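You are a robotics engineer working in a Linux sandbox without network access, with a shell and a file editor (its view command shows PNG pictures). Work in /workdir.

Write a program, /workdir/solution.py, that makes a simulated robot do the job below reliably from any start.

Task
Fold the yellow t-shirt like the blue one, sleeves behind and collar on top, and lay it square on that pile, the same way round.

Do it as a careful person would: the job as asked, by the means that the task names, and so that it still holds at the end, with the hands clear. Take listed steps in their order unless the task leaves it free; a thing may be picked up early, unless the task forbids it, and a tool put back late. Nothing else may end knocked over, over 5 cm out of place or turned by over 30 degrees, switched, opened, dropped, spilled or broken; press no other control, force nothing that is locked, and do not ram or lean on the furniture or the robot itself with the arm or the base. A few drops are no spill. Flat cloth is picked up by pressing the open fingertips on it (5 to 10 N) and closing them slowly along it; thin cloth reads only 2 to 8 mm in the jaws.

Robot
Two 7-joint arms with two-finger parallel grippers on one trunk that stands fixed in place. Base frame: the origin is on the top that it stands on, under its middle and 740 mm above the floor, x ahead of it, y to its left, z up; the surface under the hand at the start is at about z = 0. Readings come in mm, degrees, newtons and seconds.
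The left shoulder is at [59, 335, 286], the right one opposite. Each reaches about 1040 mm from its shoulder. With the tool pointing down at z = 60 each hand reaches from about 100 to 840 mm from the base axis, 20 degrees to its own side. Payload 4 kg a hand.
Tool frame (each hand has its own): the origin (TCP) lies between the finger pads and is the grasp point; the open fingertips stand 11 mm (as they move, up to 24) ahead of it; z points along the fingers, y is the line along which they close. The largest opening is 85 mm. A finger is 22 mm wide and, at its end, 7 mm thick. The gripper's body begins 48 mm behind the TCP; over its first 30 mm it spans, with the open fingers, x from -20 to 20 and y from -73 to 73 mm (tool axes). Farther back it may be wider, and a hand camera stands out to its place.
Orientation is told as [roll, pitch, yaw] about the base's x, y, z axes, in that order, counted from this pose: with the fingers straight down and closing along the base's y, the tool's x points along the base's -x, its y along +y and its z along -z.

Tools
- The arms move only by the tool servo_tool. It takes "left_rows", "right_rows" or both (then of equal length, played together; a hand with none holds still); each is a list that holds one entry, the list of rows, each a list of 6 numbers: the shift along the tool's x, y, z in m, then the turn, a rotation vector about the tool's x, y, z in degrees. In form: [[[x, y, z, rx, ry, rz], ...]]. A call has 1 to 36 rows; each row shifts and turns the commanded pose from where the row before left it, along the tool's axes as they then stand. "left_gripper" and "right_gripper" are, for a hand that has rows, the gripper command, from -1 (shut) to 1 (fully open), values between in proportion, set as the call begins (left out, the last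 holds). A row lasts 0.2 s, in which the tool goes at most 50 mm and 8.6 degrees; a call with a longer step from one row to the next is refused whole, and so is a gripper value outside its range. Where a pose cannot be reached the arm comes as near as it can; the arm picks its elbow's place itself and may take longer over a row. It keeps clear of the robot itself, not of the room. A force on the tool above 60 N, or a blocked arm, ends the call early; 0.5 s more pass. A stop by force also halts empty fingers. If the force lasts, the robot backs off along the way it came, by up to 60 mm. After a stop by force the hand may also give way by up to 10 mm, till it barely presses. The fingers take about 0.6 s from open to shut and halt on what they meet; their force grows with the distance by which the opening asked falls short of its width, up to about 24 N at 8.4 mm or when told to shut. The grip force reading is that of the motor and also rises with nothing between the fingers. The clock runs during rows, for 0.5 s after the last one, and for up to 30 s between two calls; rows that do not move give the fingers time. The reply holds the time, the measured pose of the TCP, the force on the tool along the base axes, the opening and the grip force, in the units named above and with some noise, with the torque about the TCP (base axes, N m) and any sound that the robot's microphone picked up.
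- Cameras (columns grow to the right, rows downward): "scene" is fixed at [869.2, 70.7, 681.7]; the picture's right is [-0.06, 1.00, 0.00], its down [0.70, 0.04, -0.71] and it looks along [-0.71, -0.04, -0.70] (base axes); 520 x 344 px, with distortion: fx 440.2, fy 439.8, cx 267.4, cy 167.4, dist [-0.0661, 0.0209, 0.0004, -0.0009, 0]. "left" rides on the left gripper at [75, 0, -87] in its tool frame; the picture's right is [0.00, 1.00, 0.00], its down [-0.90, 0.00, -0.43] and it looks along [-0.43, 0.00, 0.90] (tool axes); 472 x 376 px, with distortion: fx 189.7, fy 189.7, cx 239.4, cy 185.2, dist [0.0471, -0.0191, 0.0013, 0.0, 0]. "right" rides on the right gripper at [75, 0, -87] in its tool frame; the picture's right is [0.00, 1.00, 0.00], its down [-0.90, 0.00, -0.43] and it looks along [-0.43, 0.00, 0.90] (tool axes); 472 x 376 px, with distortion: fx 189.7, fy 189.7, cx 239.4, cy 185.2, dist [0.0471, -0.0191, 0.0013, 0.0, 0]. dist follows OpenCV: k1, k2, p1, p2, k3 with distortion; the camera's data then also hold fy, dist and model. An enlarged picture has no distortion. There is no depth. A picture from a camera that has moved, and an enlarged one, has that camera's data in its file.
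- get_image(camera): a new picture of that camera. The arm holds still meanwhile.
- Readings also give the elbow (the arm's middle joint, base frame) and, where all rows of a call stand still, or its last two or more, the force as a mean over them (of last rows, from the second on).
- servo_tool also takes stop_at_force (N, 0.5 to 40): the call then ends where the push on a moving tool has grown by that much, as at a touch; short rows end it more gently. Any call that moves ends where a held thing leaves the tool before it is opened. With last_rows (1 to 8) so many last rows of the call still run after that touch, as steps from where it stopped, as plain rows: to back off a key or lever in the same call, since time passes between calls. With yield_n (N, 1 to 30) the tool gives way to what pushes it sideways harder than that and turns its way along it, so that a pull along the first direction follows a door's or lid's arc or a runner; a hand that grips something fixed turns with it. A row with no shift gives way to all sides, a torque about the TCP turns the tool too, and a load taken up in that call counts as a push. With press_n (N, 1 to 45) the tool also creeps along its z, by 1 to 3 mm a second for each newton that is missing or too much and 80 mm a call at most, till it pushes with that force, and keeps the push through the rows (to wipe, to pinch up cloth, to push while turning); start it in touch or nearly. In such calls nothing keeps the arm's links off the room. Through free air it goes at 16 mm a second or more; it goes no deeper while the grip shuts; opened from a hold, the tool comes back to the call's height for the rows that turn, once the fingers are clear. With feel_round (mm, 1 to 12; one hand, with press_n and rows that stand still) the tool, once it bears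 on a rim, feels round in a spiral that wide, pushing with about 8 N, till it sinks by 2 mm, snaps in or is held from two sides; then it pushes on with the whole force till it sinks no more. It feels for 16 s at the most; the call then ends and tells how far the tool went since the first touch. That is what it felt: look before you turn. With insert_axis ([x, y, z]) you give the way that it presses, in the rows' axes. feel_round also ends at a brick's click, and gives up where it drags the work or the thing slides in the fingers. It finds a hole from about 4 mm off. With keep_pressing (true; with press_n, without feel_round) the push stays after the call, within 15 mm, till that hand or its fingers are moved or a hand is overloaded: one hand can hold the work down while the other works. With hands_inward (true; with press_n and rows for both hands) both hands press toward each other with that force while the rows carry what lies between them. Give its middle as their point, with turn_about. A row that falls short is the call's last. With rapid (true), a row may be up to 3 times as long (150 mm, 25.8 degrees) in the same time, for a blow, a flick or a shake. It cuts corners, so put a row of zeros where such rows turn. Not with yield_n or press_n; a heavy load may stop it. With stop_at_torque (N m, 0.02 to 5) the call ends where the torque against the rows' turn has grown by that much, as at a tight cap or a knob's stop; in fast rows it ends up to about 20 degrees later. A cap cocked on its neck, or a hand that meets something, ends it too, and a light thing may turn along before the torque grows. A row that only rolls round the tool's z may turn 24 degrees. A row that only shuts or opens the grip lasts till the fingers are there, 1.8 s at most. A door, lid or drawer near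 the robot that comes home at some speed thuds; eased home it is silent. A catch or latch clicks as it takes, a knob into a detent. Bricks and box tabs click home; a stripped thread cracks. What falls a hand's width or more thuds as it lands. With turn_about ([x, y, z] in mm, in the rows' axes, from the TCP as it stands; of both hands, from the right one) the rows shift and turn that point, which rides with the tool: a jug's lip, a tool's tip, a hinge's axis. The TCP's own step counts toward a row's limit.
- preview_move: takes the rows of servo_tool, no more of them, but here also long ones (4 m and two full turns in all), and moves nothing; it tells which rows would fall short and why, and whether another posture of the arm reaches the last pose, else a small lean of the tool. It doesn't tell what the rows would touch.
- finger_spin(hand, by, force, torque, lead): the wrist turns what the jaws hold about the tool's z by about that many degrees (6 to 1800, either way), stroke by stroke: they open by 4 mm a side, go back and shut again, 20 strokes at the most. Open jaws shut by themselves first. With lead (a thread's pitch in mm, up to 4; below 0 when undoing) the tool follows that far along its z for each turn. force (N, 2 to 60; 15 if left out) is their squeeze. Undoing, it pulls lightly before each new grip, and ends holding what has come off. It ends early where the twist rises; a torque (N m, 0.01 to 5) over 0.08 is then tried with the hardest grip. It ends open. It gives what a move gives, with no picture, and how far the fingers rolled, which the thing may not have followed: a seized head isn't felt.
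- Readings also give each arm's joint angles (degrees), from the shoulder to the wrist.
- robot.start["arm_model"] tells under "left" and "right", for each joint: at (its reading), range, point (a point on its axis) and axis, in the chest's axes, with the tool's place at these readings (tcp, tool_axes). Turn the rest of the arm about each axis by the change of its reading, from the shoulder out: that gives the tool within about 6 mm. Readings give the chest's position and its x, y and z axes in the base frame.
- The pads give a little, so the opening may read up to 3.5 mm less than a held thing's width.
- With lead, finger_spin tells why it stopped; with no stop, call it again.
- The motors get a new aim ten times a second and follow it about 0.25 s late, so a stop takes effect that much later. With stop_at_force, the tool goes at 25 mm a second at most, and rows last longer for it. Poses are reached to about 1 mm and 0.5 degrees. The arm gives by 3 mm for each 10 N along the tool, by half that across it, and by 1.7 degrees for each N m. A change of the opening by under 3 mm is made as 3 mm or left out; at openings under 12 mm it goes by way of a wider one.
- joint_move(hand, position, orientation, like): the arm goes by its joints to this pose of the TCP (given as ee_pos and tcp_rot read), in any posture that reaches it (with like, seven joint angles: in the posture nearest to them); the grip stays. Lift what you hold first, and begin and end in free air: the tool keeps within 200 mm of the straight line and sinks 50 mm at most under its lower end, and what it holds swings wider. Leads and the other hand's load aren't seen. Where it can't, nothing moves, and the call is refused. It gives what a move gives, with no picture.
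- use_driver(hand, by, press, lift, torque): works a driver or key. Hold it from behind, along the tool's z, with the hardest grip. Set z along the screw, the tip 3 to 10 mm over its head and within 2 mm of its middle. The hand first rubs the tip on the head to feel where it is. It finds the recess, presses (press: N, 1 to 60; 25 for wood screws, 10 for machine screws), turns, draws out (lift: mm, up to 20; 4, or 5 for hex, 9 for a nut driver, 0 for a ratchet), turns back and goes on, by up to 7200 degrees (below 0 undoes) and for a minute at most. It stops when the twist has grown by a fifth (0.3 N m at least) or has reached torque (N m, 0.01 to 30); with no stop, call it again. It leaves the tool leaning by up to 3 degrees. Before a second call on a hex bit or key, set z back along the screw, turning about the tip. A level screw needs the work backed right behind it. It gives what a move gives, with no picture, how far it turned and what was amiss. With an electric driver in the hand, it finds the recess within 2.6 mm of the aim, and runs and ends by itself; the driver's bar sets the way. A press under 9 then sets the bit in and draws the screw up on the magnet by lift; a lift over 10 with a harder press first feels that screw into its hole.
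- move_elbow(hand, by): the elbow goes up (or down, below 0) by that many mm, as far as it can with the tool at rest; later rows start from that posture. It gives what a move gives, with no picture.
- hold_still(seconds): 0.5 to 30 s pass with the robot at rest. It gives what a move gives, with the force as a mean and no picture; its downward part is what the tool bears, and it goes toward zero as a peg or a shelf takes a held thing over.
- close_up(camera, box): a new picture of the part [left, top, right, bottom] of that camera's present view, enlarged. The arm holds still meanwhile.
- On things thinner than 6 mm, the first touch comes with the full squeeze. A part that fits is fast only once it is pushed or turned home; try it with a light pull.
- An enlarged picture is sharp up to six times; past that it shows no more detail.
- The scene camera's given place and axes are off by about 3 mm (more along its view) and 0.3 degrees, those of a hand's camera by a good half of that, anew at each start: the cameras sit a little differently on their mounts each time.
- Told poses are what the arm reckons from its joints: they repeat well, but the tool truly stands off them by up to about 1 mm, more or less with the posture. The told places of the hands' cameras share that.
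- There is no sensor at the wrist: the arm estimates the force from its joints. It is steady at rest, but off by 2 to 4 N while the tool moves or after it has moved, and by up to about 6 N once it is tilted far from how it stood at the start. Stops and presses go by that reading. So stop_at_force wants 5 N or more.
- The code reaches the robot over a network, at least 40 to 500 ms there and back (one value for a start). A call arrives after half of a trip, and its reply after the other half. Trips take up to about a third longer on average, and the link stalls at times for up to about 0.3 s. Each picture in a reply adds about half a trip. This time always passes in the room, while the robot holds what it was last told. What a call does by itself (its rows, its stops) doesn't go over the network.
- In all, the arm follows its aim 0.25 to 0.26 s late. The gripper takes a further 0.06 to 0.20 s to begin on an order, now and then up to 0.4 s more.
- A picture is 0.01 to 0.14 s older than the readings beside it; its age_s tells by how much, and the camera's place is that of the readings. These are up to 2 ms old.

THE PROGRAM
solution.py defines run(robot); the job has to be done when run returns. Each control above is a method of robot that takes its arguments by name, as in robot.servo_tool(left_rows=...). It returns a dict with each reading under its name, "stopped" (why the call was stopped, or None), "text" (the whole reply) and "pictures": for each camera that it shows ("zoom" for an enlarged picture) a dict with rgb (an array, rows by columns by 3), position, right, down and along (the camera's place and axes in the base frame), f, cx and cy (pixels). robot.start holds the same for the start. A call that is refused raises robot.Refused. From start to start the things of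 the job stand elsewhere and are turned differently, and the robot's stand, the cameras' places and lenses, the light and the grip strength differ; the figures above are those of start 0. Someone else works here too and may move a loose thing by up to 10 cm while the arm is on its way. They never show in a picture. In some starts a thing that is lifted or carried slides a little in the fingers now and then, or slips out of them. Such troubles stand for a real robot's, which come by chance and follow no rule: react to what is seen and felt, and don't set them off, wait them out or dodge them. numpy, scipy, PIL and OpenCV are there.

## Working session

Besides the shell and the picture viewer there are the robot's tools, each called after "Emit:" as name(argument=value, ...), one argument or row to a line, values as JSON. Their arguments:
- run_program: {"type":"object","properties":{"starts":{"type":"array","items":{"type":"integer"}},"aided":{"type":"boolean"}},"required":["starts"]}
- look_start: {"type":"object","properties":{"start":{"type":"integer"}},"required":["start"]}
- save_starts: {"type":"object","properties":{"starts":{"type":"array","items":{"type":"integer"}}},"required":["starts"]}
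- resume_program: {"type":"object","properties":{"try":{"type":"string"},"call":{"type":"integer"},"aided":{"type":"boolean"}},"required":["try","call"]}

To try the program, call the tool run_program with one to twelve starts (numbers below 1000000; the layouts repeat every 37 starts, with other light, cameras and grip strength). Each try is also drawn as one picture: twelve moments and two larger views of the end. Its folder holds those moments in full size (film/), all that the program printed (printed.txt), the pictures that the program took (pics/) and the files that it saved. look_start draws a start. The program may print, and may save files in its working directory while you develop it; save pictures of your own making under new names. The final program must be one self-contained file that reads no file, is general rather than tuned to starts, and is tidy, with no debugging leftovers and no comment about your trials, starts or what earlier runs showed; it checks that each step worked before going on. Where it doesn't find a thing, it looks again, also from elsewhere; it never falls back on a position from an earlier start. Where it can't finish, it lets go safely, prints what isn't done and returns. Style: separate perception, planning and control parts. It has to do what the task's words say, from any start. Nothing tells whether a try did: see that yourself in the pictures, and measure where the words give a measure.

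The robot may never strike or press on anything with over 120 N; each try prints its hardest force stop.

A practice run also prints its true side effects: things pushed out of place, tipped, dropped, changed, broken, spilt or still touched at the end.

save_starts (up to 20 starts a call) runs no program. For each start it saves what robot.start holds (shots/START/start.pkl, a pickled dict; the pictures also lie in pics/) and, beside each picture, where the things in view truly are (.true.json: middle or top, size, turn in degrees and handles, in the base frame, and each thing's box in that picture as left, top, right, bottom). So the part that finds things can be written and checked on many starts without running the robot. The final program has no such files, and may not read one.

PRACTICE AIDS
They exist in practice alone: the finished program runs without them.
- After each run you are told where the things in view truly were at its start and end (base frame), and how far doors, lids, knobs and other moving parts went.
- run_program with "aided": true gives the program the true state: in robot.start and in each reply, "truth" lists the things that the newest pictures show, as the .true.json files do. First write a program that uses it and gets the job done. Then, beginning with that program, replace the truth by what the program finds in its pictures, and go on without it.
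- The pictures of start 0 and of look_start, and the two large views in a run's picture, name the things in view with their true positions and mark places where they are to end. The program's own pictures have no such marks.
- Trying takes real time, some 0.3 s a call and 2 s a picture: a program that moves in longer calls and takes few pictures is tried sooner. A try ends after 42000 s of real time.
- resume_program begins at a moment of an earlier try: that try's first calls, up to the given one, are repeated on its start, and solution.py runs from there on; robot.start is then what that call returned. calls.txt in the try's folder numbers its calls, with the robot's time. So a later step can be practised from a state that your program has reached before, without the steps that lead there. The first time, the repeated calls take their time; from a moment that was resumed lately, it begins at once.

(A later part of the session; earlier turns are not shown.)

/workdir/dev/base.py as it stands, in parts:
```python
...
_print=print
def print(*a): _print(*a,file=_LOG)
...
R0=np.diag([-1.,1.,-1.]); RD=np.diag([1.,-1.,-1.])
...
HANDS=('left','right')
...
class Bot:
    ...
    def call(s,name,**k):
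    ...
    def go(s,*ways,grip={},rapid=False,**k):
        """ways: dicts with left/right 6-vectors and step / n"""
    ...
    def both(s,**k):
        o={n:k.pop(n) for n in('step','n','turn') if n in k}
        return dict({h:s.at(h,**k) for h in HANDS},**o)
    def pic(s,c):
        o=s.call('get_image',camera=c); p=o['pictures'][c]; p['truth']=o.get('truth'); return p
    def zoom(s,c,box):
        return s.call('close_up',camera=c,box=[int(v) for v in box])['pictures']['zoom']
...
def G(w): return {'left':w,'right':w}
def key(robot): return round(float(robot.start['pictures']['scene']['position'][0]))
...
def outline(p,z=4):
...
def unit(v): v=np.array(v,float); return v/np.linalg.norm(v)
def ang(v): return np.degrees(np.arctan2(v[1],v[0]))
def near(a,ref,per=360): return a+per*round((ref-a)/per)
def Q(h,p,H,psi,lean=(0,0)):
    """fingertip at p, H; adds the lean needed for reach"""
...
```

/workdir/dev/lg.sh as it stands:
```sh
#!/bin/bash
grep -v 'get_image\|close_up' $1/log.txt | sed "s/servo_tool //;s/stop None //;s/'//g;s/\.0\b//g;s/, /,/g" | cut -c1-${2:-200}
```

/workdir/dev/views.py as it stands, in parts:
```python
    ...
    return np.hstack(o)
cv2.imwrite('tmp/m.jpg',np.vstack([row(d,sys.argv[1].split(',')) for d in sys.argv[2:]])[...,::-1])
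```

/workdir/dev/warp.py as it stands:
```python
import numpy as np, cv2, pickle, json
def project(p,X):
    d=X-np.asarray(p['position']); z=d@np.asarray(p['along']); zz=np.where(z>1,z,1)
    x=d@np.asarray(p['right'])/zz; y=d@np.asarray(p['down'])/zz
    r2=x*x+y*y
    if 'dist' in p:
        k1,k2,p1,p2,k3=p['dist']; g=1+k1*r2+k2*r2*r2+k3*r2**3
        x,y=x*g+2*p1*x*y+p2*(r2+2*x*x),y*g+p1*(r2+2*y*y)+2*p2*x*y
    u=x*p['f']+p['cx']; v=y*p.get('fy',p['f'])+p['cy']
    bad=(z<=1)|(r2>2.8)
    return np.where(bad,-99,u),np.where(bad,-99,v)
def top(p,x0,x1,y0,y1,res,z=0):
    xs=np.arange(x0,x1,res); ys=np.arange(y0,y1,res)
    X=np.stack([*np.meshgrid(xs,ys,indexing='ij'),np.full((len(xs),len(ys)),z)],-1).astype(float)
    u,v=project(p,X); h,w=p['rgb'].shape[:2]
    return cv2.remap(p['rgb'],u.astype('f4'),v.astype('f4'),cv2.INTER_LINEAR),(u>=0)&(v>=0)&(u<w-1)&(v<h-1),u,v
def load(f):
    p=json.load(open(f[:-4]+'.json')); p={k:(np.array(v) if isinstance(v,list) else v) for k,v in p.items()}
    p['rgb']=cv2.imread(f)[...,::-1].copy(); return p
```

```bash
cd /workdir; ls runs | wc -l; cat runs/010_start481/log.txt | cut -c1-300; cat > dev/sv.py <<'EOF'
import sys,pickle,glob; sys.path.insert(0,'dev')
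from warp import *
tiles=[]
for d in sorted(glob.glob('runs/01[012]_start*')):
    n=int(d.split('start')[1]); P=pickle.load(open(d+'/P.pkl','rb'))
    if not(int(sys.argv[1])<=n%37<int(sys.argv[2])): continue
    r=5; acc=None
    for i in (3,2,1,0):
        im,ok,u,v=top(P[i],-500,1000,-900,900,r)
        ok&=v<250
        if acc is None: acc=np.zeros_like(im); best=np.full(ok.shape,1e9)
        s=np.where(ok,np.hypot(u-236,v-130),1e9); k=s<best; acc[k]=im[k]; best[k]=s[k]
    for c,rad in(((60,330),46),((60,-330),46),((0,0),40)): cv2.circle(acc,(int((c[1]+900)/r),int((c[0]+500)/r)),int(rad/r),(255,255,255),1)
    cv2.putText(acc,str(n%37),(2,14),0,.5,(255,255,255)); tiles.append(acc)
while len(tiles)%5: tiles.append(tiles[0]*0)
cv2.imwrite('tmp/m.jpg',np.vstack([np.hstack(tiles[i:i+5]) for i in range(0,len(tiles),5)])[...,::-1])
EOF
python3 dev/sv.py 0 20
```

```text
53
# 1 servo_tool 2.7s clock 3.3 rows 8 stop None l [300, 230, 560, 0, 20, 0] z560.5 F[-0.4, 1.2, -0.7] w85.1 g0.2 r [300, -230, 560, 0, 20, 0] z559.9 F[2.1, -2.1, 0.7] w85.1 g0.1
J ([-43.0, -22.7, -33.3, 73.5, -15.9, 104.8, 2.4], [-65.8, 222.0, 672.7]) ([-34.4, -20.6, -32.0, 73.5, -11.6, 103.5, -2.7], [-68.1, -250.0, 677.9])
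# 2 get_image 0.6s left
# 3 get_image 0.6s right
# 4 servo_tool 1.9s clock 5.7 rows 4 stop None l [130, 620, 519, 90, 0, 10] z519.0 F[0.1, 1.6, 0.9] w85.1 g0.1 r [130, -620, 520, -90, 0, -10] z520.1 F[0.0, 0.7, 0.7] w85.1 g0.1
J ([-65.5, -6.2, 6.9, 73.7, 3.8, 103.0, -16.5], [37.0, 291.9, 704.0]) ([-59.1, -6.4, 11.8, 73.7, 4.6, 103.2, -17.8], [32.0, -294.0, 703.9])
# 5 get_image 1.2s left
# 6 get_image 0.6s right
```

View /workdir/tmp/m.jpg

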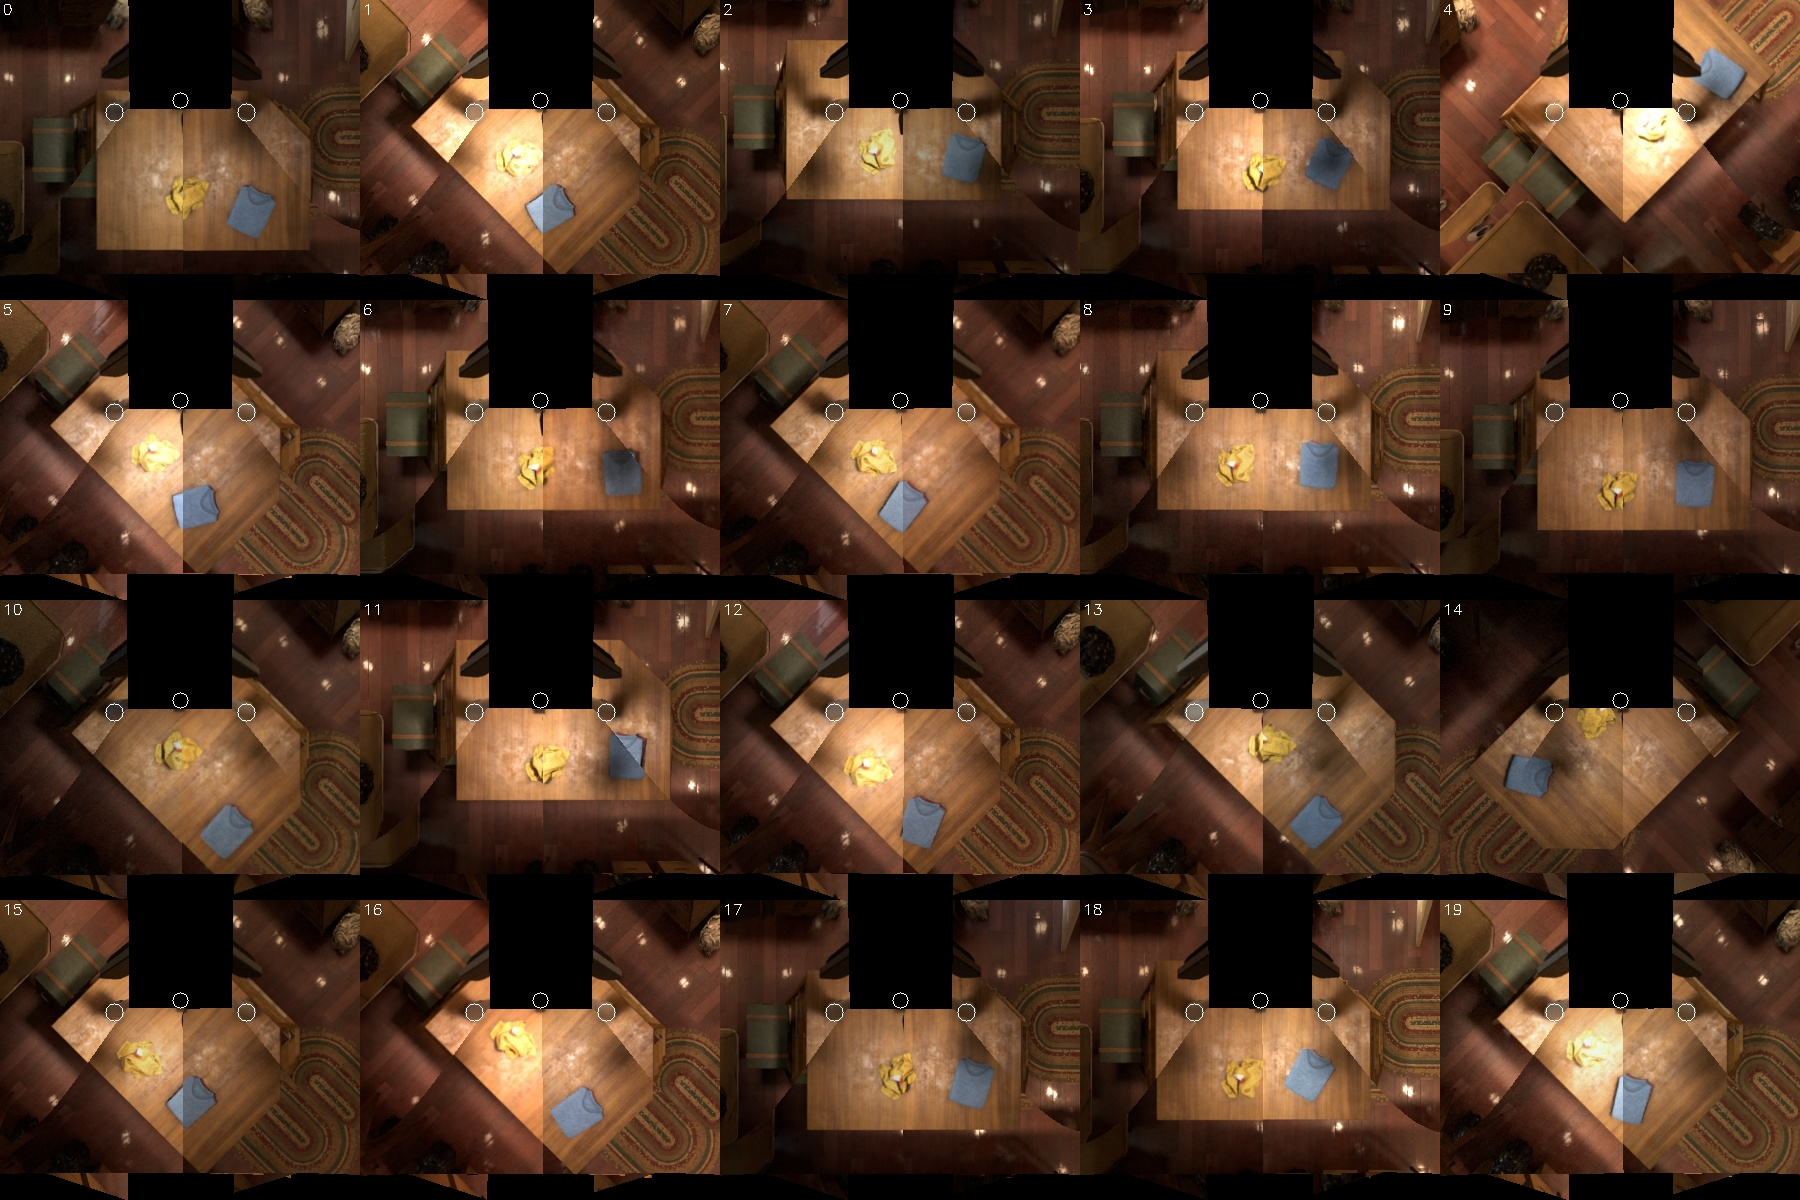

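```bash
cd /workdir; python3 dev/sv.py 20 37; python3 -c "
import cv2; im=cv2.imread('/workdir/tmp/m.jpg'); cv2.imwrite('/workdir/tmp/m.jpg',cv2.resize(im,None,fx=.75,fy=.75,interpolation=cv2.INTER_AREA))"
```

```text
(no output)
```

View /workdir/tmp/m.jpg

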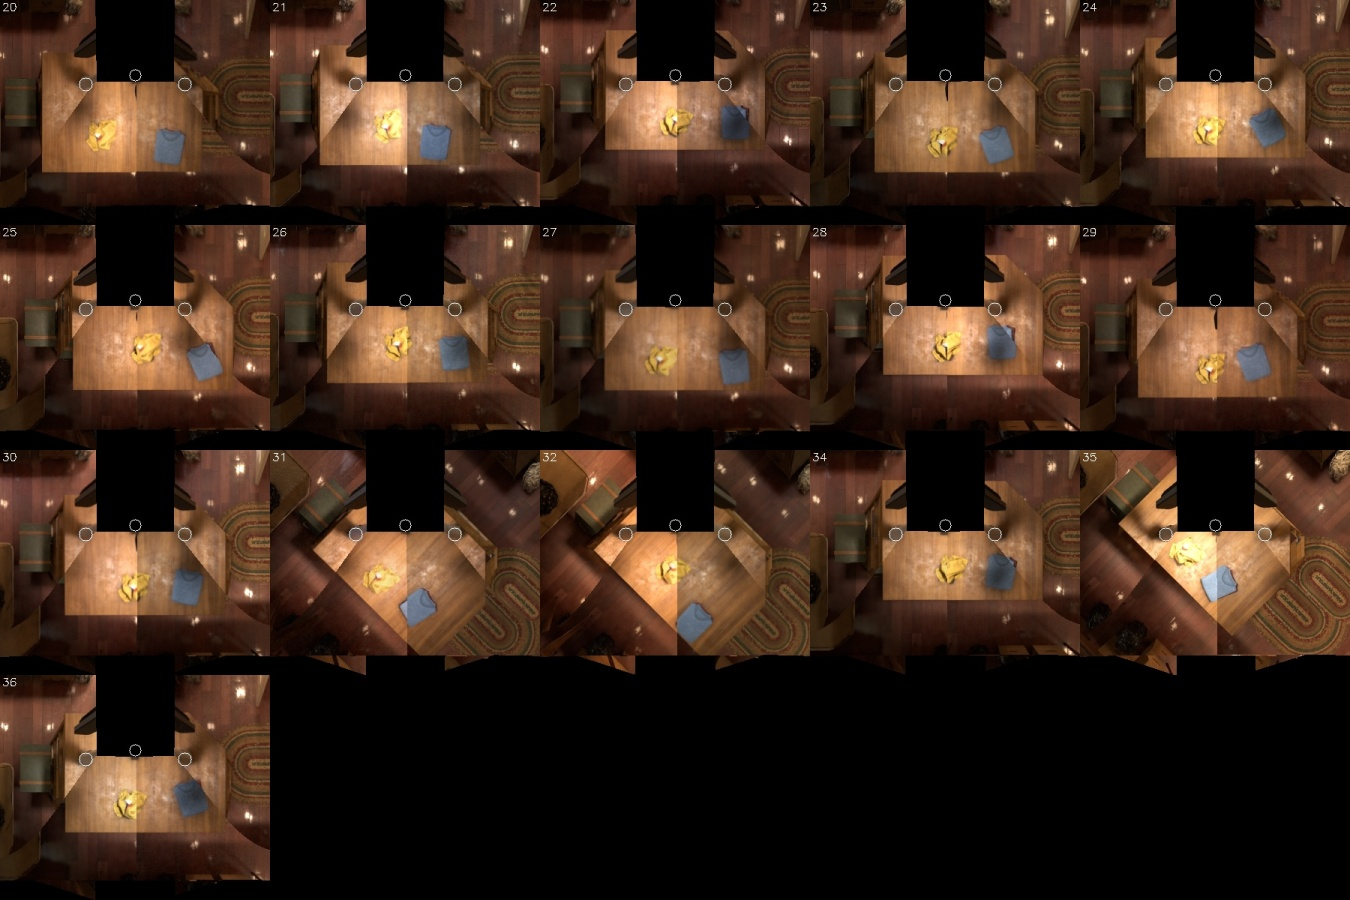

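```bash
cd /workdir
cat > dev/kin.py <<'EOF'

# ---- arm model (poses: fingertip x, y, height, camera heading, lean x, lean y)
SHOULDER={'left':np.array([59.,335.,286.]),'right':np.array([59.,-335.,286.])}
UPPER,FORE,HAND,TIP=421.,314.,310.,24.
def nrm(v): return np.sqrt((v*v).sum(-1,keepdims=True))
def axes(q):
    psi=np.radians(q[...,3]); l=np.radians(q[...,4:6]); a=nrm(l); d=l/np.maximum(a,1e-9)
    z=np.concatenate([d*np.sin(a),-np.cos(a)],-1); h=np.stack([np.cos(psi),np.sin(psi)],-1); k=(h*d).sum(-1,keepdims=True)
    x=np.concatenate([h+d*k*(np.cos(a)-1),k*np.sin(a)],-1)
    return x,np.cross(z,x),z
def limb(h,q):
    x,y,z=axes(q); W=q[...,:3]-z*(HAND+TIP); S=SHOULDER[h]; r=nrm(W-S); d=(W-S)/r
    up=np.array([0,0,1.])-d*d[...,2:]; up/=np.maximum(nrm(up),1e-6); rr=np.clip(r,120,UPPER+FORE-1)
    a=(UPPER**2-FORE**2+rr**2)/(2*rr); E=S+d*a+up*np.sqrt(np.maximum(UPPER**2-a*a,0))
    f=(W-E)/nrm(W-E)
    return dict(x=x,y=y,z=z,W=W,E=E,r=r[...,0],bend=np.degrees(np.arccos(np.clip((f*z).sum(-1),-1,1))))
def azim(h,q): return np.degrees(np.arctan2(q[...,1]-SHOULDER[h][1],q[...,0]-SHOULDER[h][0]))
def reach(h,q,level=None,step=1.):
    """adds the least lean that brings each pose into reach; level: poses whose closing axis has to stay level"""
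    d=q[...,:2]-SHOULDER[h][:2]; d=d/nrm(d)
    if level is not None:
        psi=np.radians(q[...,3]); c=np.stack([np.cos(psi),np.sin(psi)],-1); c=c*np.where((c*d).sum(-1,keepdims=True)<0,-1,1); d=np.where(level[...,None],c,d)
    t=np.arange(-40,61,step); Q_=np.repeat(q[...,None,:],len(t),-2); Q_[...,4:6]+=d[...,None,:]*t[:,None]
    L=limb(h,Q_); bad=np.maximum(L['r']-712,0)+np.maximum(275-L['r'],0)+3*np.maximum(L['bend']-108,0)+5*np.maximum(nrm(Q_[...,4:6])[...,0]-62,0)
    i=np.argmin(bad+0.1*abs(t),-1)[...,None]
    return np.take_along_axis(Q_,i[...,None],-2)[...,0,:],np.take_along_axis(bad,i,-1)[...,0]*0.3+(abs(t[i[...,0]])/25)**2
RAD=np.array([52,50,50,50,46,46,46,46,46,46,42,30,22,22,16.])
def balls(h,q):
    L=limb(h,q); S=SHOULDER[h]; E,W,x,y,z=(L[k] for k in'EWxyz'); T=q[...,:3]
    return np.stack([S+(E-S)*.25,S+(E-S)*.5,S+(E-S)*.75,E,E+(W-E)*.25,E+(W-E)*.5,E+(W-E)*.75,W,W+z*80,W+z*150,W+z*215,T-z*125+x*75,T-z*75+y*40,T-z*75-y*40,T-z*20],-2)
SLACK=np.array([10,25,40,55,45,35,20,8,5,4,3,3,3,3,3.])
def over(gap,soft): return (np.maximum(1-gap/soft,0)**2*4+np.maximum(-gap,0)*.3)
def solo(h,q,B):
    c=over(nrm(B[...,:2])[...,0]-RAD-25,SLACK+15).max(-1)
    for g in HANDS:
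        d=B[...,8:,:]-SHOULDER[g]; d[...,2]=np.maximum(d[...,2]-20,0)
        c=c+over(nrm(d)[...,0]-RAD[8:]-50,20).max(-1)
    c=c+over(B[...,8:14,2]-RAD[8:14]*.8-q[...,2:3].clip(0,45)*0,8).max(-1)
    return c+np.maximum(abs(q[...,3]-azim(h,q))-135,0)**2/300
def pair(A,B):
    g=nrm(A[...,:,None,:]-B[...,None,:,:])[...,0]-RAD[:,None]-RAD
    return over(g,SLACK[:,None]+SLACK+6).max((-1,-2))
def variants(h,path,level,step=1.):
    out=[]
    for flip in(0,180):
        q=path.copy(); q[...,3]+=flip; e=q[...,3]-np.degrees(np.unwrap(np.radians(azim(h,q)),axis=-1))
        q[...,3]-=360*np.round((e.max(-1,keepdims=True)+e.min(-1,keepdims=True))/720)
        q,c=reach(h,q,level,step); B=balls(h,q); out.append((q,c+solo(h,q,B),B))
    return out
def solve(paths,nlevel=0):
    """paths: one or two arrays of poses -> cost, {hand: poses}"""
    level=np.arange(len(paths[0]))<nlevel; best=[]
    if len(paths)==1:
        best=[(c.max()+c.mean(),{h:q}) for h in HANDS for q,c,_ in variants(h,paths[0],level)]
    else:
        for a,b in(paths,paths[::-1]):
            for ql,cl,Bl in variants('left',a,level):
                for qr,cr,Br in variants('right',b,level):
                    c=cl+cr+pair(Bl,Br); best.append((c.max()+c.mean(),dict(left=ql,right=qr)))
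    return min(best,key=lambda t:t[0])
def tcp(q): q=np.array(q,float); q[:3]-=axes(q)[2]*TIP; return q
def tip(q): q=np.array(q,float); q[:3]+=axes(q)[2]*TIP; return q
PARK={'left':np.array([300,440,300,0,0,0.]),'right':np.array([300,-440,300,0,0,0.])}
def route(now,goal):
    """joint poses (dicts) from now to goal that keep the arms apart"""
    goal={**now,**goal}; L,R=HANDS; mix=lambda a,b:{L:a[L],R:b[R]}
    def leg(a,b):
        n=max(2,int(max(max(np.linalg.norm(a[h][:3]-b[h][:3])/90,abs(a[h][3]-b[h][3])/45) for h in HANDS))+1); t=np.linspace(0,1,n+1)[1:,None]; c=0; Q_={}; B={}
        for h in HANDS:
            q,k=reach(h,a[h]+(b[h]-a[h])*t); q[-1]=b[h]; Q_[h]=q; B[h]=balls(h,q); c=c+k*.3+solo(h,q,B[h])
        return (c+pair(B[L],B[R])).max(),[{h:Q_[h][i] for h in HANDS} for i in range(n)]
    best=[]
    for via in([],[mix(now,goal)],[mix(goal,now)],[PARK],[mix(now,PARK),mix(goal,PARK)],[mix(PARK,now),mix(PARK,goal)],[mix(now,PARK),PARK,mix(goal,PARK)],[mix(PARK,now),PARK,mix(PARK,goal)],[mix(now,PARK),PARK,mix(PARK,goal)],[mix(PARK,now),PARK,mix(goal,PARK)]):
        s=[now,*via,goal]; legs=[leg(a,b) for a,b in zip(s,s[1:])]; w=sum((l[1] for l in legs),[])
        best.append((max(l[0] for l in legs)+0.08*len(w),w))
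    return min(best,key=lambda t:t[0])
def here(b): return {h:tip(b.cmd[h]) for h in HANDS}
def ways(P,a=0,z=None,**k): return [dict({h:tcp(P[h][i]) for h in P},**k) for i in range(len(next(iter(P.values()))))[a:z]]
def travel(b,goal,w,then=[]):
    c,R=route(here(b),goal); print('   route cost %.1f'%c,len(R))
    b.go(*[dict({h:tcp(q[h]) for h in q},step=130,turn=23) for q in R],*then,rapid=True,grip={h:w for h in HANDS})
    print('   elbow off',[int(np.linalg.norm(limb(h,tip(b.pose(h)))['E']-b.last[h+'_elbow'])) for h in HANDS])
def pose(p,H,psi,lean=(0,0)): return np.array([*p,H,psi,*lean],float)
EOF
cat > dev/f1.py <<'EOF'
def act(b,name,paths,w=34,step=35,rel=30,back=None,mid=None):
    """paths begin with the pinch pose"""
    paths=[np.array([p[0]+[0,0,130,0,0,0],p[0]+[0,0,32,0,0,0],*p]) for p in paths]
    c,P=solve(paths,3); print('==',name,'cost %.1f'%c)
    goal={h:(P[h][0] if h in P else PARK[h]) for h in HANDS}
    travel(b,goal,w,ways(P,1,2)+ways(P,2,3,step=16))
    up=lambda dz:{h:tcp(P[h][2]+[0,0,dz,0,0,0]) for h in P}
    r=max(0,(w-34)/6)
    b.go(*[up(dz) for dz in(-.5+r/2,-1+r,-.5+r,r,.5+r)],grip=G(0))
    if mid: b.go(*ways(P,3,3+mid,step=step),rapid=True); Y(b); b.pic('scene')
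    b.go(*ways(P,3+(mid or 0),None,step=step,turn=12),rapid=True)
    E={h:P[h][-1] for h in P}; out=lambda d,u:{h:tcp(reach(h,E[h]+[*(-axes(E[h])[2]*d+[0,0,u]),0,0,0])[0]) for h in P}
    b.go(out(1,0),out(3,0),out(6,0),out(25,0),out(55,5),out(70,90),grip=G(rel),rapid=True)
def look(b,c,name,w=20):
    opts=[solve([np.array([pose(np.array(c)+unit([np.cos(a),np.sin(a)])*10,400,np.degrees(a),8*unit([np.cos(a),np.sin(a)]))])]) for a in(np.pi/2,-np.pi/2)]
    h='left'; a=np.pi/2; q=reach(h,pose(np.array(c)+[0,-5],410,90,(0,8)))[0]
    travel(b,dict(PARK,left=q),w); b.call('hold_still',seconds=.5)
    p=b.pic(h); t=Y(b,p); z=b.zoom(h,[85,0,395,247]); pickle.dump(z,open(f'v_{name}.pkl','wb'))
    return t,outline(z)
def perp(v): return np.array([-v[1],v[0]])
def dirv(a): return np.array([np.cos(np.radians(a)),np.sin(np.radians(a))])
def held(c,a,half,H,l=0):
    """two poses on a line across direction a (closing along a), leaning back against a"""
    d=dirv(a); return [pose(c+perp(d)*s*half,H,a+90,-d*l) for s in((1,-1) if half else(0,))]
def run(robot):
    b=Bot(robot)
    V={1251:(8,40,84,'two',40,45),683:(8,40,75,'one',40,45),912:(14,20,84,'two',55,20),810:(4,55,84,'one',55,60),40:(8,20,75,'two',40,60),
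       921:(14,40,84,'one',40,20),807:(4,40,70,'two',55,45),778:(8,55,84,'two',34,30)}[key(robot)]
    ins,sl,hu,fin,cw,cl=V; _print(V)
    b.go(dict(left=[422,180,200,90,0,-8],right=[488,-100,200,-90,0,8]),rapid=True,grip=G(34))
    T=dict(left=([422,131],2,90,(0,-8)),right=([488,-57],1,-90,(0,8)))
    b.go({h:Q(h,t[0],t[1]+35,*t[2:]) for h,t in T.items()},dict({h:Q(h,t[0],t[1]+1.5,*t[2:]) for h,t in T.items()},step=15),rapid=True)
    b.go({h:b.cmd[h] for h in T},grip=G(0),press_n=7)
    b.go(b.both(dz=100),dict(left=[420,215,420,90,0,-20],right=[420,-215,420,-90,0,20],step=80),
         dict(left=[620,160,380,90,0,-15],right=[620,-310,380,-90,0,15],step=60),dict(left=[600,160,310,90,0,-15],right=[600,-310,310,-90,0,15],step=60),
         dict(left=[340,160,35,90,0,-10],right=[340,-310,35,-90,-5,5],step=48),rapid=True)
    b.go(b.both(n=2),b.both(dz=120,step=60),rapid=True,grip=G(30))
    t=Y(b,b.pic('scene')) or Y(b,b.pic('left'))
    c=np.array(t['own_corners'][:2])[:,:2]; m=c.mean(0); n=perp(unit(c[0]-c[1])); n*=np.sign(n@(t['centre'][:2]-m)); a=near(ang(n),180); half=np.linalg.norm(c[0]-c[1])/2-14
    Pf=np.array([250,-40.]); d=dirv(180)
    K=[held(m+n*8,a,half,0),held(m+n*38,a,half,100),held(np.array([560,-40.]),180,142,460),held(Pf-d*445,180,142,455),held(Pf-d*420,180,142,410),held(Pf-d*180,180,142,215,10),held(Pf,180,142,8,25)]
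    act(b,'hem',[np.array([k[i] for k in K]) for i in(0,1)],step=55)
    C=(455,-40)
    t,o=look(b,C,'b')
    c=np.array(t['own_corners'][:2])[:,:2]; v=unit(c.mean(0)-t['neck'][:2]); u=perp(v)
    O=c.mean(0); ov=(o-O)@v; ou=(o-O)@u; k=(ov<-40)&(ov>-220); O=O+u*(ou[k].max()+ou[k].min())/2+v*ov.min()
    for sg in(1,-1):
        ou=(o-O)@u*sg; ov=(o-O)@v; U=u*sg; ae=92
        S=o[np.argmax(ou-0.36*ov-999*(ov>230))]; S=S-U*(ins+4)+v*10
        Hc=o[np.argmax(ou+ov)]; Hc=Hc-U*(ins-2)-v*11
        def arc(p,ae):
            u0=(p-O)@U; u1=2*ae-u0+9; R=(u0-u1)/2
            return np.array([pose(p,0,ang(U)+90)]+[pose(p-U*R*(1-np.cos(f)),np.sin(f)*R*.85+f/np.pi*16,ang(U)+90,U*sl*(f/np.pi)**1.5) for f in np.radians([25,50,75,100,125,145,165,180])])
        print('sleeve',(S-O)@U,(S-O)@v,'hem',(Hc-O)@U,(Hc-O)@v)
        act(b,'side',[arc(S,ae),arc(Hc,ae-5)],step=45,rel=24)
        if sg==1: Y(b)
    t,o=look(b,C,'c')
    ou=(o-O)@u; ov=(o-O)@v; k=ov>ov.max()-50; u0=(ou[k].max()+ou[k].min())/2; half=(ou[k].max()-ou[k].min())/2-(94-hu)
    vh=np.median(ov[(ov>ov.max()-25)&(abs(ou-u0)<half)]); v0=ov.min(); print('strip',u0,half,vh,v0)
    p=vh-8; e=2*(v0+229)-p+16; R=(p-e)/2; a=ang(-v)
    K=[held(O+u*u0+v*p,a,half,0)]+[held(O+u*u0*(1-f/np.pi)+v*(p-R*(1-np.cos(f))),a,half,np.sin(f)*R*.7+f/np.pi*24,sl*(f/np.pi)**1.5) for f in np.radians([20,40,60,80,100,120,140,160,180])]
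    act(b,'half',[np.array([k[i] for k in K]) for i in(0,1)],step=48,rel=24)
    t,o=look(b,(560,-40),'d')
    ou=(o-O)@u; ov=(o-O)@v; k=ov>ov.max()-50; u0=(ou[k].max()+ou[k].min())/2; half=(ou[k].max()-ou[k].min())/2-24 if fin=='two' else 0
    vf=np.median(ov[(ov>ov.max()-20)&(abs(ou-u0)<70)]); print('pack',u0,half,vf,ov.min())
    yaw=np.radians(64); pv=np.array([np.sin(yaw),-np.cos(yaw)]); PO=np.array([540,350])-pv*114; pa=near(ang(pv),a); F=O+u*u0+v*vf; z=42
    K=[held(F-v*(cw/2-8),a,half,1),held(F-v*25,a,half,60),held(F-v*90,a,half,180),held(F-v*190,a,half,280),held((F-v*190+PO)/2,(a+pa)/2,half,300),held(PO-pv*30,pa,half,z+245)]
    K+=[held(PO+pv*s,pa,half,z+H,l*cl) for s,H,l in[(-25,205,0),(40,190,0.1),(125,125,.4),(185,60,.8),(213,16,1)]]
    act(b,'carry',[np.array([k[i] for k in K]) for i in range(len(K[0]))],w=cw,step=40,rel=30,mid=6)
    look(b,(520,350),'e'); b.pic('scene')
    travel(b,dict(PARK,left=reach('left',pose([400,150],130,50,dirv(50)*50))[0]),60); b.zoom('left',[100,30,380,253])
EOF
cat > dev/fake.py <<'EOF'
"""dry run: a robot that only tracks poses and replays pictures"""
import sys,pickle,numpy as np
from scipy.spatial.transform import Rotation as Rot
class Fake:
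    class Refused(Exception): pass
    def __init__(s,start):
        s.start=start; R0=np.diag([-1.,1,-1]); s.R0=R0; s.t=0
        s.p={h:np.array(start[h+'_ee_pos'],float) for h in('left','right')}; s.R={h:Rot.from_euler('xyz',start[h+'_tcp_rot'],degrees=True).as_matrix()@R0 for h in s.p}
    def out(s):
        o=dict(s.start); o['text']=''; o['clock']=round(s.t,1)
        for h in s.p: o[h+'_ee_pos']=s.p[h].round(1).tolist(); o[h+'_tcp_rot']=Rot.from_matrix(s.R[h]@s.R0).as_euler('xyz',degrees=True).tolist(); o[h+'_joint angles']=[0]*7
        return o
    def servo_tool(s,**k):
        m=3 if k.get('rapid') else 1
        for h in s.p:
            for r in k.get(h+'_rows',[[]])[0]:
                assert np.linalg.norm(r[:3])<=.05*m and np.linalg.norm(r[3:])<=8.6*m,r
                s.p[h]=s.p[h]+s.R[h]@r[:3]*1000; s.R[h]=s.R[h]@Rot.from_rotvec(r[3:],degrees=True).as_matrix()
        s.t+=.8+.2*len(k.get('left_rows',k.get('right_rows'))[0])
        return s.out()
    def hold_still(s,seconds): return s.out()
EOF
cat dev/base.py dev/kin.py dev/f1.py > solution.py
mkdir -p tmp/dry && cd tmp/dry && cat > t.py <<'EOF'
import sys; sys.path[:0]=['/workdir','/workdir/dev']
import solution as S, numpy as np, pickle
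from fake import Fake
f=Fake(pickle.load(open('/workdir/shots/37/start.pkl','rb')))
half=[(0,0),(52,0),(140,45),(200,80),(210,170),(158,178),(158,438),(0,438)]
def poly(h):
    P=np.array(h+[(-u,v) for u,v in h[::-1]],float); P=np.vstack([np.linspace(a,b,40) for a,b in zip(P,P[1:])]); return np.c_[675-P[:,1],-40+P[:,0]]
st=[dict(centre=[412,-50,8],own_corners=[[611,-178,2],[571,116,2]]),dict(own_corners=[[237,-198,2],[237,118,2]],neck=[665,-40,2])]
n=[0]
def Y(b,src=None): n[0]+=1; return st[min(n[0]-1,1)]
S.Y=Y; outs=[poly(half),poly([(0,0),(92,20),(92,438),(0,438)]),poly([(0,0),(92,20),(92,229),(0,229)]),0]
S.outline=lambda z:outs.pop(0); S.Bot.pic=lambda s,c:0; S.Bot.zoom=lambda s,c,b:0
S.run(f)
EOF
time python3 t.py; cd /workdir; dev/lg.sh tmp/dry 170 | grep -v elbow | sed 's/F\[[^]]*\]//g;s/w85.1 g0.1//g'
```

```text
(8, 40, 84, 'two', 40, 45)
# 1 0.0s clock 3.6 rows 14 l [422,180,200,90,0,-8] z200  w85.3 g0 r [488,-100,200,-90,0,8] z200  w85.3 g0.1
    TEXT []
# 2 0.0s clock 5.4 rows 5 l [422,134,27,90,0,-8] z27.3  w85.3 g0 r [488,-60,26,-90,0,8] z26.3  w85.3 g0.1
    TEXT []
# 3 0.0s clock 6.4 rows 1 l [422,134,27,90,0,-8] z27.3  w85.3 g0 r [488,-60,26,-90,0,8] z26.3  w85.3 g0.1
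    TEXT []
# 4 0.0s clock 11.2 rows 20 l [340,160,35,90,0,-10] z35  w85.3 g0 r [340,-310,35,-90,-5,5] z35  w85.3 g0.1
    TEXT []
# 5 0.0s clock 12.8 rows 4 l [340,160,155,90,0,-10] z155  w85.3 g0 r [340,-310,155,-90,-5,5] z155  w85.3 g0.1
    TEXT []
== hem cost 2.4
   route cost 0.3 4
# 6 0.0s clock 15.8 rows 11 l [565,101,24,-82,0,0] z24  w85.3 g0 r [601,-165,24,-82,0,0] z24  w85.3 g0.1
    TEXT []
# 7 0.0s clock 17.6 rows 5 l [565,101,24,-82,0,0] z24.5  w85.3 g0 r [601,-165,24,-82,0,0] z24.5  w85.3 g0.1
    TEXT []
# 8 0.0s clock 23.4 rows 25 l [242,100,30,-90,21,5] z30.3  w85.3 g0 r [247,-176,31,-90,8,-14] z31.1  w85.3 g0.1
    TEXT []
# 9 0.0s clock 25.4 rows 6 l [217,93,186,-90,21,5] z185.6  w85.3 g0 r [237,-160,188,-90,8,-14] z188.4  w85.3 g0.1
    TEXT []
   route cost 0.4 5
# 10 0.0s clock 28.2 rows 10 l [452,-46,434,90,6,2] z433.8  w85.3 g0 r [300,-440,324,0,0,0] z324  w85.3 g0.1
    TEXT []
# 11 hold_still 0.0s clock 28.2 rows 0 l [452,-46,434,90,6,2] z433.8  w85.3 g0 r [300,-440,324,0,0,0] z324  w85.3 g0.1
    TEXT []
sleeve 188 90 hem 152 427
== side cost 0.9
   route cost 0.3 4
# 12 0.0s clock 30.6 rows 8 l [578,-228,23,0,16,0] z23  w85.3 g0 r [251,-192,24,0,-8,0] z23.7  w85.3 g0.1
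    TEXT []
# 13 0.0s clock 32.4 rows 5 l [578,-228,24,0,16,0] z23.5  w85.3 g0 r [251,-192,24,0,-8,0] z24.2  w85.3 g0.1
    TEXT []
# 14 0.0s clock 35 rows 9 l [585,-30,34,0,0,-40] z34.4  w85.3 g0 r [248,-56,34,0,0,-40] z34.4  w85.3 g0.1
    TEXT []
# 15 0.0s clock 37 rows 6 l [585,16,178,0,0,-40] z178  w85.3 g0 r [248,-11,178,0,0,-40] z178  w85.3 g0.1
    TEXT []
sleeve 188 90 hem 152 427
== side cost 0.1
   route cost 1.2 15
# 16 0.0s clock 41.4 rows 18 l [248,112,24,-180,0,0] z24  w85.3 g0 r [585,148,24,0,1,0] z24  w85.3 g0.1
    TEXT []
# 17 0.0s clock 43.2 rows 5 l [248,112,24,-180,0,0] z24.5  w85.3 g0 r [585,148,24,0,1,0] z24.5  w85.3 g0.1
    TEXT []
# 18 0.0s clock 45.6 rows 8 l [248,-24,34,-180,0,40] z34.4  w85.3 g0 r [585,-50,34,0,0,40] z34.4  w85.3 g0.1
    TEXT []
# 19 0.0s clock 47.6 rows 6 l [248,-69,178,-180,0,40] z178  w85.3 g0 r [585,-96,178,0,0,40] z178  w85.3 g0.1
    TEXT []
   route cost 1 12
# 20 0.0s clock 52 rows 18 l [452,-46,434,90,6,2] z433.8  w85.3 g0 r [300,-440,324,0,0,0] z324  w85.3 g0.1
    TEXT []
# 21 hold_still 0.0s clock 52 rows 0 l [452,-46,434,90,6,2] z433.8  w85.3 g0 r [300,-440,324,0,0,0] z324  w85.3 g0.1
    TEXT []
strip 0 82 438 0
== half cost 2
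   route cost 0.4 5
# 22 0.0s clock 55.4 rows 13 l [245,42,24,-90,0,0] z24  w85.3 g0 r [245,-122,24,-90,0,0] z24  w85.3 g0.1
    TEXT []
# 23 0.0s clock 57.2 rows 5 l [245,42,24,-90,0,0] z24.5  w85.3 g0 r [245,-122,24,-90,0,0] z24.5  w85.3 g0.1
    TEXT []
# 24 0.0s clock 61.4 rows 17 l [638,47,46,-90,-17,-12] z46.4  w85.3 g0 r [639,-125,46,-90,-20,7] z46.3  w85.3 g0.1
    TEXT []
# 25 0.0s clock 63.4 rows 6 l [655,62,202,-90,-10,-15] z202.3  w85.3 g0 r [660,-135,202,-90,-11,11] z202.2  w85.3 g0.1
    TEXT []
   route cost 0.5 6
# 26 0.0s clock 66.6 rows 12 l [554,-44,433,90,14,-3] z433.2  w85.3 g0 r [300,-440,324,0,0,0] z324  w85.3 g0.1
    TEXT []
# 27 hold_still 0.0s clock 66.6 rows 0 l [554,-44,433,90,14,-3] z433.2  w85.3 g0 r [300,-440,324,0,0,0] z324  w85.3 g0.1
    TEXT []
pack 0 68 229 0
== carry cost 10.5
   route cost 0.4 5
# 28 0.0s clock 69 rows 8 l [458,28,25,90,0,0] z25  w85.3 g0 r [458,-108,25,-90,0,0] z25  w85.3 g0.1
    TEXT []
# 29 0.0s clock 70.8 rows 5 l [458,28,26,90,0,0] z26.5  w85.3 g0 r [458,-108,26,-90,0,0] z26.5  w85.3 g0.1
    TEXT []
# 30 0.0s clock 76.8 rows 26 l [445,472,271,64,0,0] z271  w85.3 g0 r [382,343,270,244,8,17] z269.7  w85.3 g0.1
    TEXT []
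# 31 0.0s clock 79.6 rows 10 l [666,359,79,64,-18,21] z79.2  w85.3 g0 r [605,228,74,-116,-16,46] z73.8  w85.3 g0.1
    TEXT []
# 32 0.0s clock 81.6 rows 6 l [683,335,232,64,-6,21] z232.1  w85.3 g0 r [622,178,210,-116,-15,47] z209.8  w85.3 g0.1
    TEXT []
   route cost 0.8 8
# 33 0.0s clock 84 rows 8 l [520,342,434,90,0,8] z433.7  w85.3 g0 r [300,-440,324,0,0,0] z324  w85.3 g0.1
    TEXT []
# 34 hold_still 0.0s clock 84 rows 0 l [520,342,434,90,0,8] z433.7  w85.3 g0 r [300,-440,324,0,0,0] z324  w85.3 g0.1
    TEXT []
   route cost 0.4 5
# 35 0.0s clock 85.8 rows 5 l [388,136,145,50,32,38] z145.4  w85.3 g0 r [300,-440,324,0,0,0] z324  w85.3 g0.1
    TEXT []
real	0m2.252s
user	0m1.357s
sys	0m0.193s
```

```bash
cd /workdir; sed -i 's/46,46,42,30,22,22,16./46,46,42,36,22,22,16./' dev/kin.py; cat dev/base.py dev/kin.py dev/f1.py > solution.py; (cd tmp/dry; python3 t.py; grep -A2 '== half' log.txt | cut -c1-200)
```

```text
(8, 40, 84, 'two', 40, 45)
== half cost 2.0
   route cost 0.5 5
# 22 servo_tool 0.0s clock 55.4 rows 13 stop None l [245, 42, 24, -90, 0, 0] z24.0 F[0.0, 0.0, 0.0] w85.3 g0.0 r [245, -122, 24, -90, 0, 0] z24.0 F[0.0, 0.0, 0.0] w85.3 g0.1
```

Emit:
run_program(
  starts=[37,74,111,148],
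  aided=true,
)

```text
start 37: the program ran to its end; ended at 113 s after 47 calls; force stops 0; side effects: none; picture: runs/013_start37/film.png
truly, at the start (base frame, mm): yellow t-shirt middle [473.0, 36.0, 31.0], its own corners (two of the hem, then the upper outer ends) [[505.0, 41.0, 2.0], [478.0, 53.0, 1.0], [419.0, 128.0, 1.0], [476.0, -69.0, 2.0]], the middle of its top edge [427.0, 11.0, 2.0], 21% lying open; folded blue t-shirt middle [540.0, 350.0, 31.0], turned 64.0 degrees; folded red t-shirt middle [536.0, 356.0, 10.0], turned 61.0 degrees
truly, at the end (base frame, mm): yellow t-shirt middle [551.0, 347.0, 33.0], its own corners (two of the hem, then the upper outer ends) [[424.0, 277.0, 2.0], [549.0, 464.0, 3.0], [645.0, 505.0, 1.0], [493.0, 194.0, 1.0]], the middle of its top edge [443.0, 393.0, 45.0], 47% lying open; folded blue t-shirt middle [540.0, 350.0, 31.0], turned 64.0 degrees; folded red t-shirt middle [536.0, 356.0, 10.0], turned 61.0 degrees
(8, 40, 84, 'two', 40, 45)

start 74: the program ran to its end; ended at 114 s after 47 calls; force stops 0; side effects: none; picture: runs/013_start74/film.png
truly, at the start (base frame, mm): yellow t-shirt middle [473.0, 36.0, 31.0], its own corners (two of the hem, then the upper outer ends) [[505.0, 41.0, 2.0], [478.0, 53.0, 1.0], [419.0, 128.0, 1.0], [476.0, -69.0, 2.0]], the middle of its top edge [427.0, 11.0, 2.0], 21% lying open; folded blue t-shirt middle [540.0, 350.0, 31.0], turned 64.0 degrees; folded red t-shirt middle [536.0, 356.0, 10.0], turned 61.0 degrees
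truly, at the end (base frame, mm): yellow t-shirt middle [521.0, 360.0, 58.0], its own corners (two of the hem, then the upper outer ends) [[397.0, 301.0, 2.0], [502.0, 401.0, 49.0], [509.0, 472.0, 49.0], [416.0, 433.0, 2.0]], the middle of its top edge [467.0, 384.0, 57.0], 29% lying open; folded blue t-shirt middle [540.0, 350.0, 31.0], turned 64.0 degrees; folded red t-shirt middle [536.0, 356.0, 10.0], turned 61.0 degrees
(8, 40, 75, 'one', 40, 45)

start 111: the program ran to its end; ended at 108 s after 47 calls; force stops 0; side effects: none; picture: runs/013_start111/film.png
truly, at the start (base frame, mm): yellow t-shirt middle [473.0, 36.0, 31.0], its own corners (two of the hem, then the upper outer ends) [[505.0, 40.0, 2.0], [478.0, 53.0, 1.0], [419.0, 128.0, 1.0], [476.0, -69.0, 2.0]], the middle of its top edge [427.0, 11.0, 2.0], 21% lying open; folded blue t-shirt middle [540.0, 350.0, 31.0], turned 64.0 degrees; folded red t-shirt middle [536.0, 356.0, 10.0], turned 61.0 degrees
truly, at the end (base frame, mm): yellow t-shirt middle [587.0, 310.0, 40.0], its own corners (two of the hem, then the upper outer ends) [[464.0, 249.0, 10.0], [564.0, 441.0, 22.0], [677.0, 478.0, 4.0], [571.0, 285.0, 46.0]], the middle of its top edge [479.0, 368.0, 49.0], 38% lying open; folded blue t-shirt middle [540.0, 350.0, 31.0], turned 64.0 degrees; folded red t-shirt middle [536.0, 356.0, 10.0], turned 61.0 degrees
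(14, 20, 84, 'two', 55, 20)

start 148: the program ran to its end; ended at 119 s after 47 calls; force stops 1, the hardest at 88 N; side effects: none; picture: runs/013_start148/film.png
truly, at the start (base frame, mm): yellow t-shirt middle [473.0, 36.0, 31.0], its own corners (two of the hem, then the upper outer ends) [[505.0, 40.0, 2.0], [478.0, 53.0, 1.0], [419.0, 128.0, 1.0], [476.0, -69.0, 2.0]], the middle of its top edge [427.0, 11.0, 2.0], 21% lying open; folded blue t-shirt middle [540.0, 350.0, 31.0], turned 64.0 degrees; folded red t-shirt middle [536.0, 356.0, 10.0], turned 61.0 degrees
truly, at the end (base frame, mm): yellow t-shirt middle [452.0, -49.0, 5.0], its own corners (two of the hem, then the upper outer ends) [[293.0, -254.0, 3.0], [208.0, -23.0, 5.0], [465.0, 198.0, 4.0], [586.0, -233.0, 3.0]], the middle of its top edge [648.0, 15.0, 3.0], 89% lying open; folded blue t-shirt middle [540.0, 350.0, 31.0], turned 64.0 degrees; folded red t-shirt middle [536.0, 356.0, 10.0], turned 61.0 degrees
(4, 55, 84, 'one', 55, 60)
```

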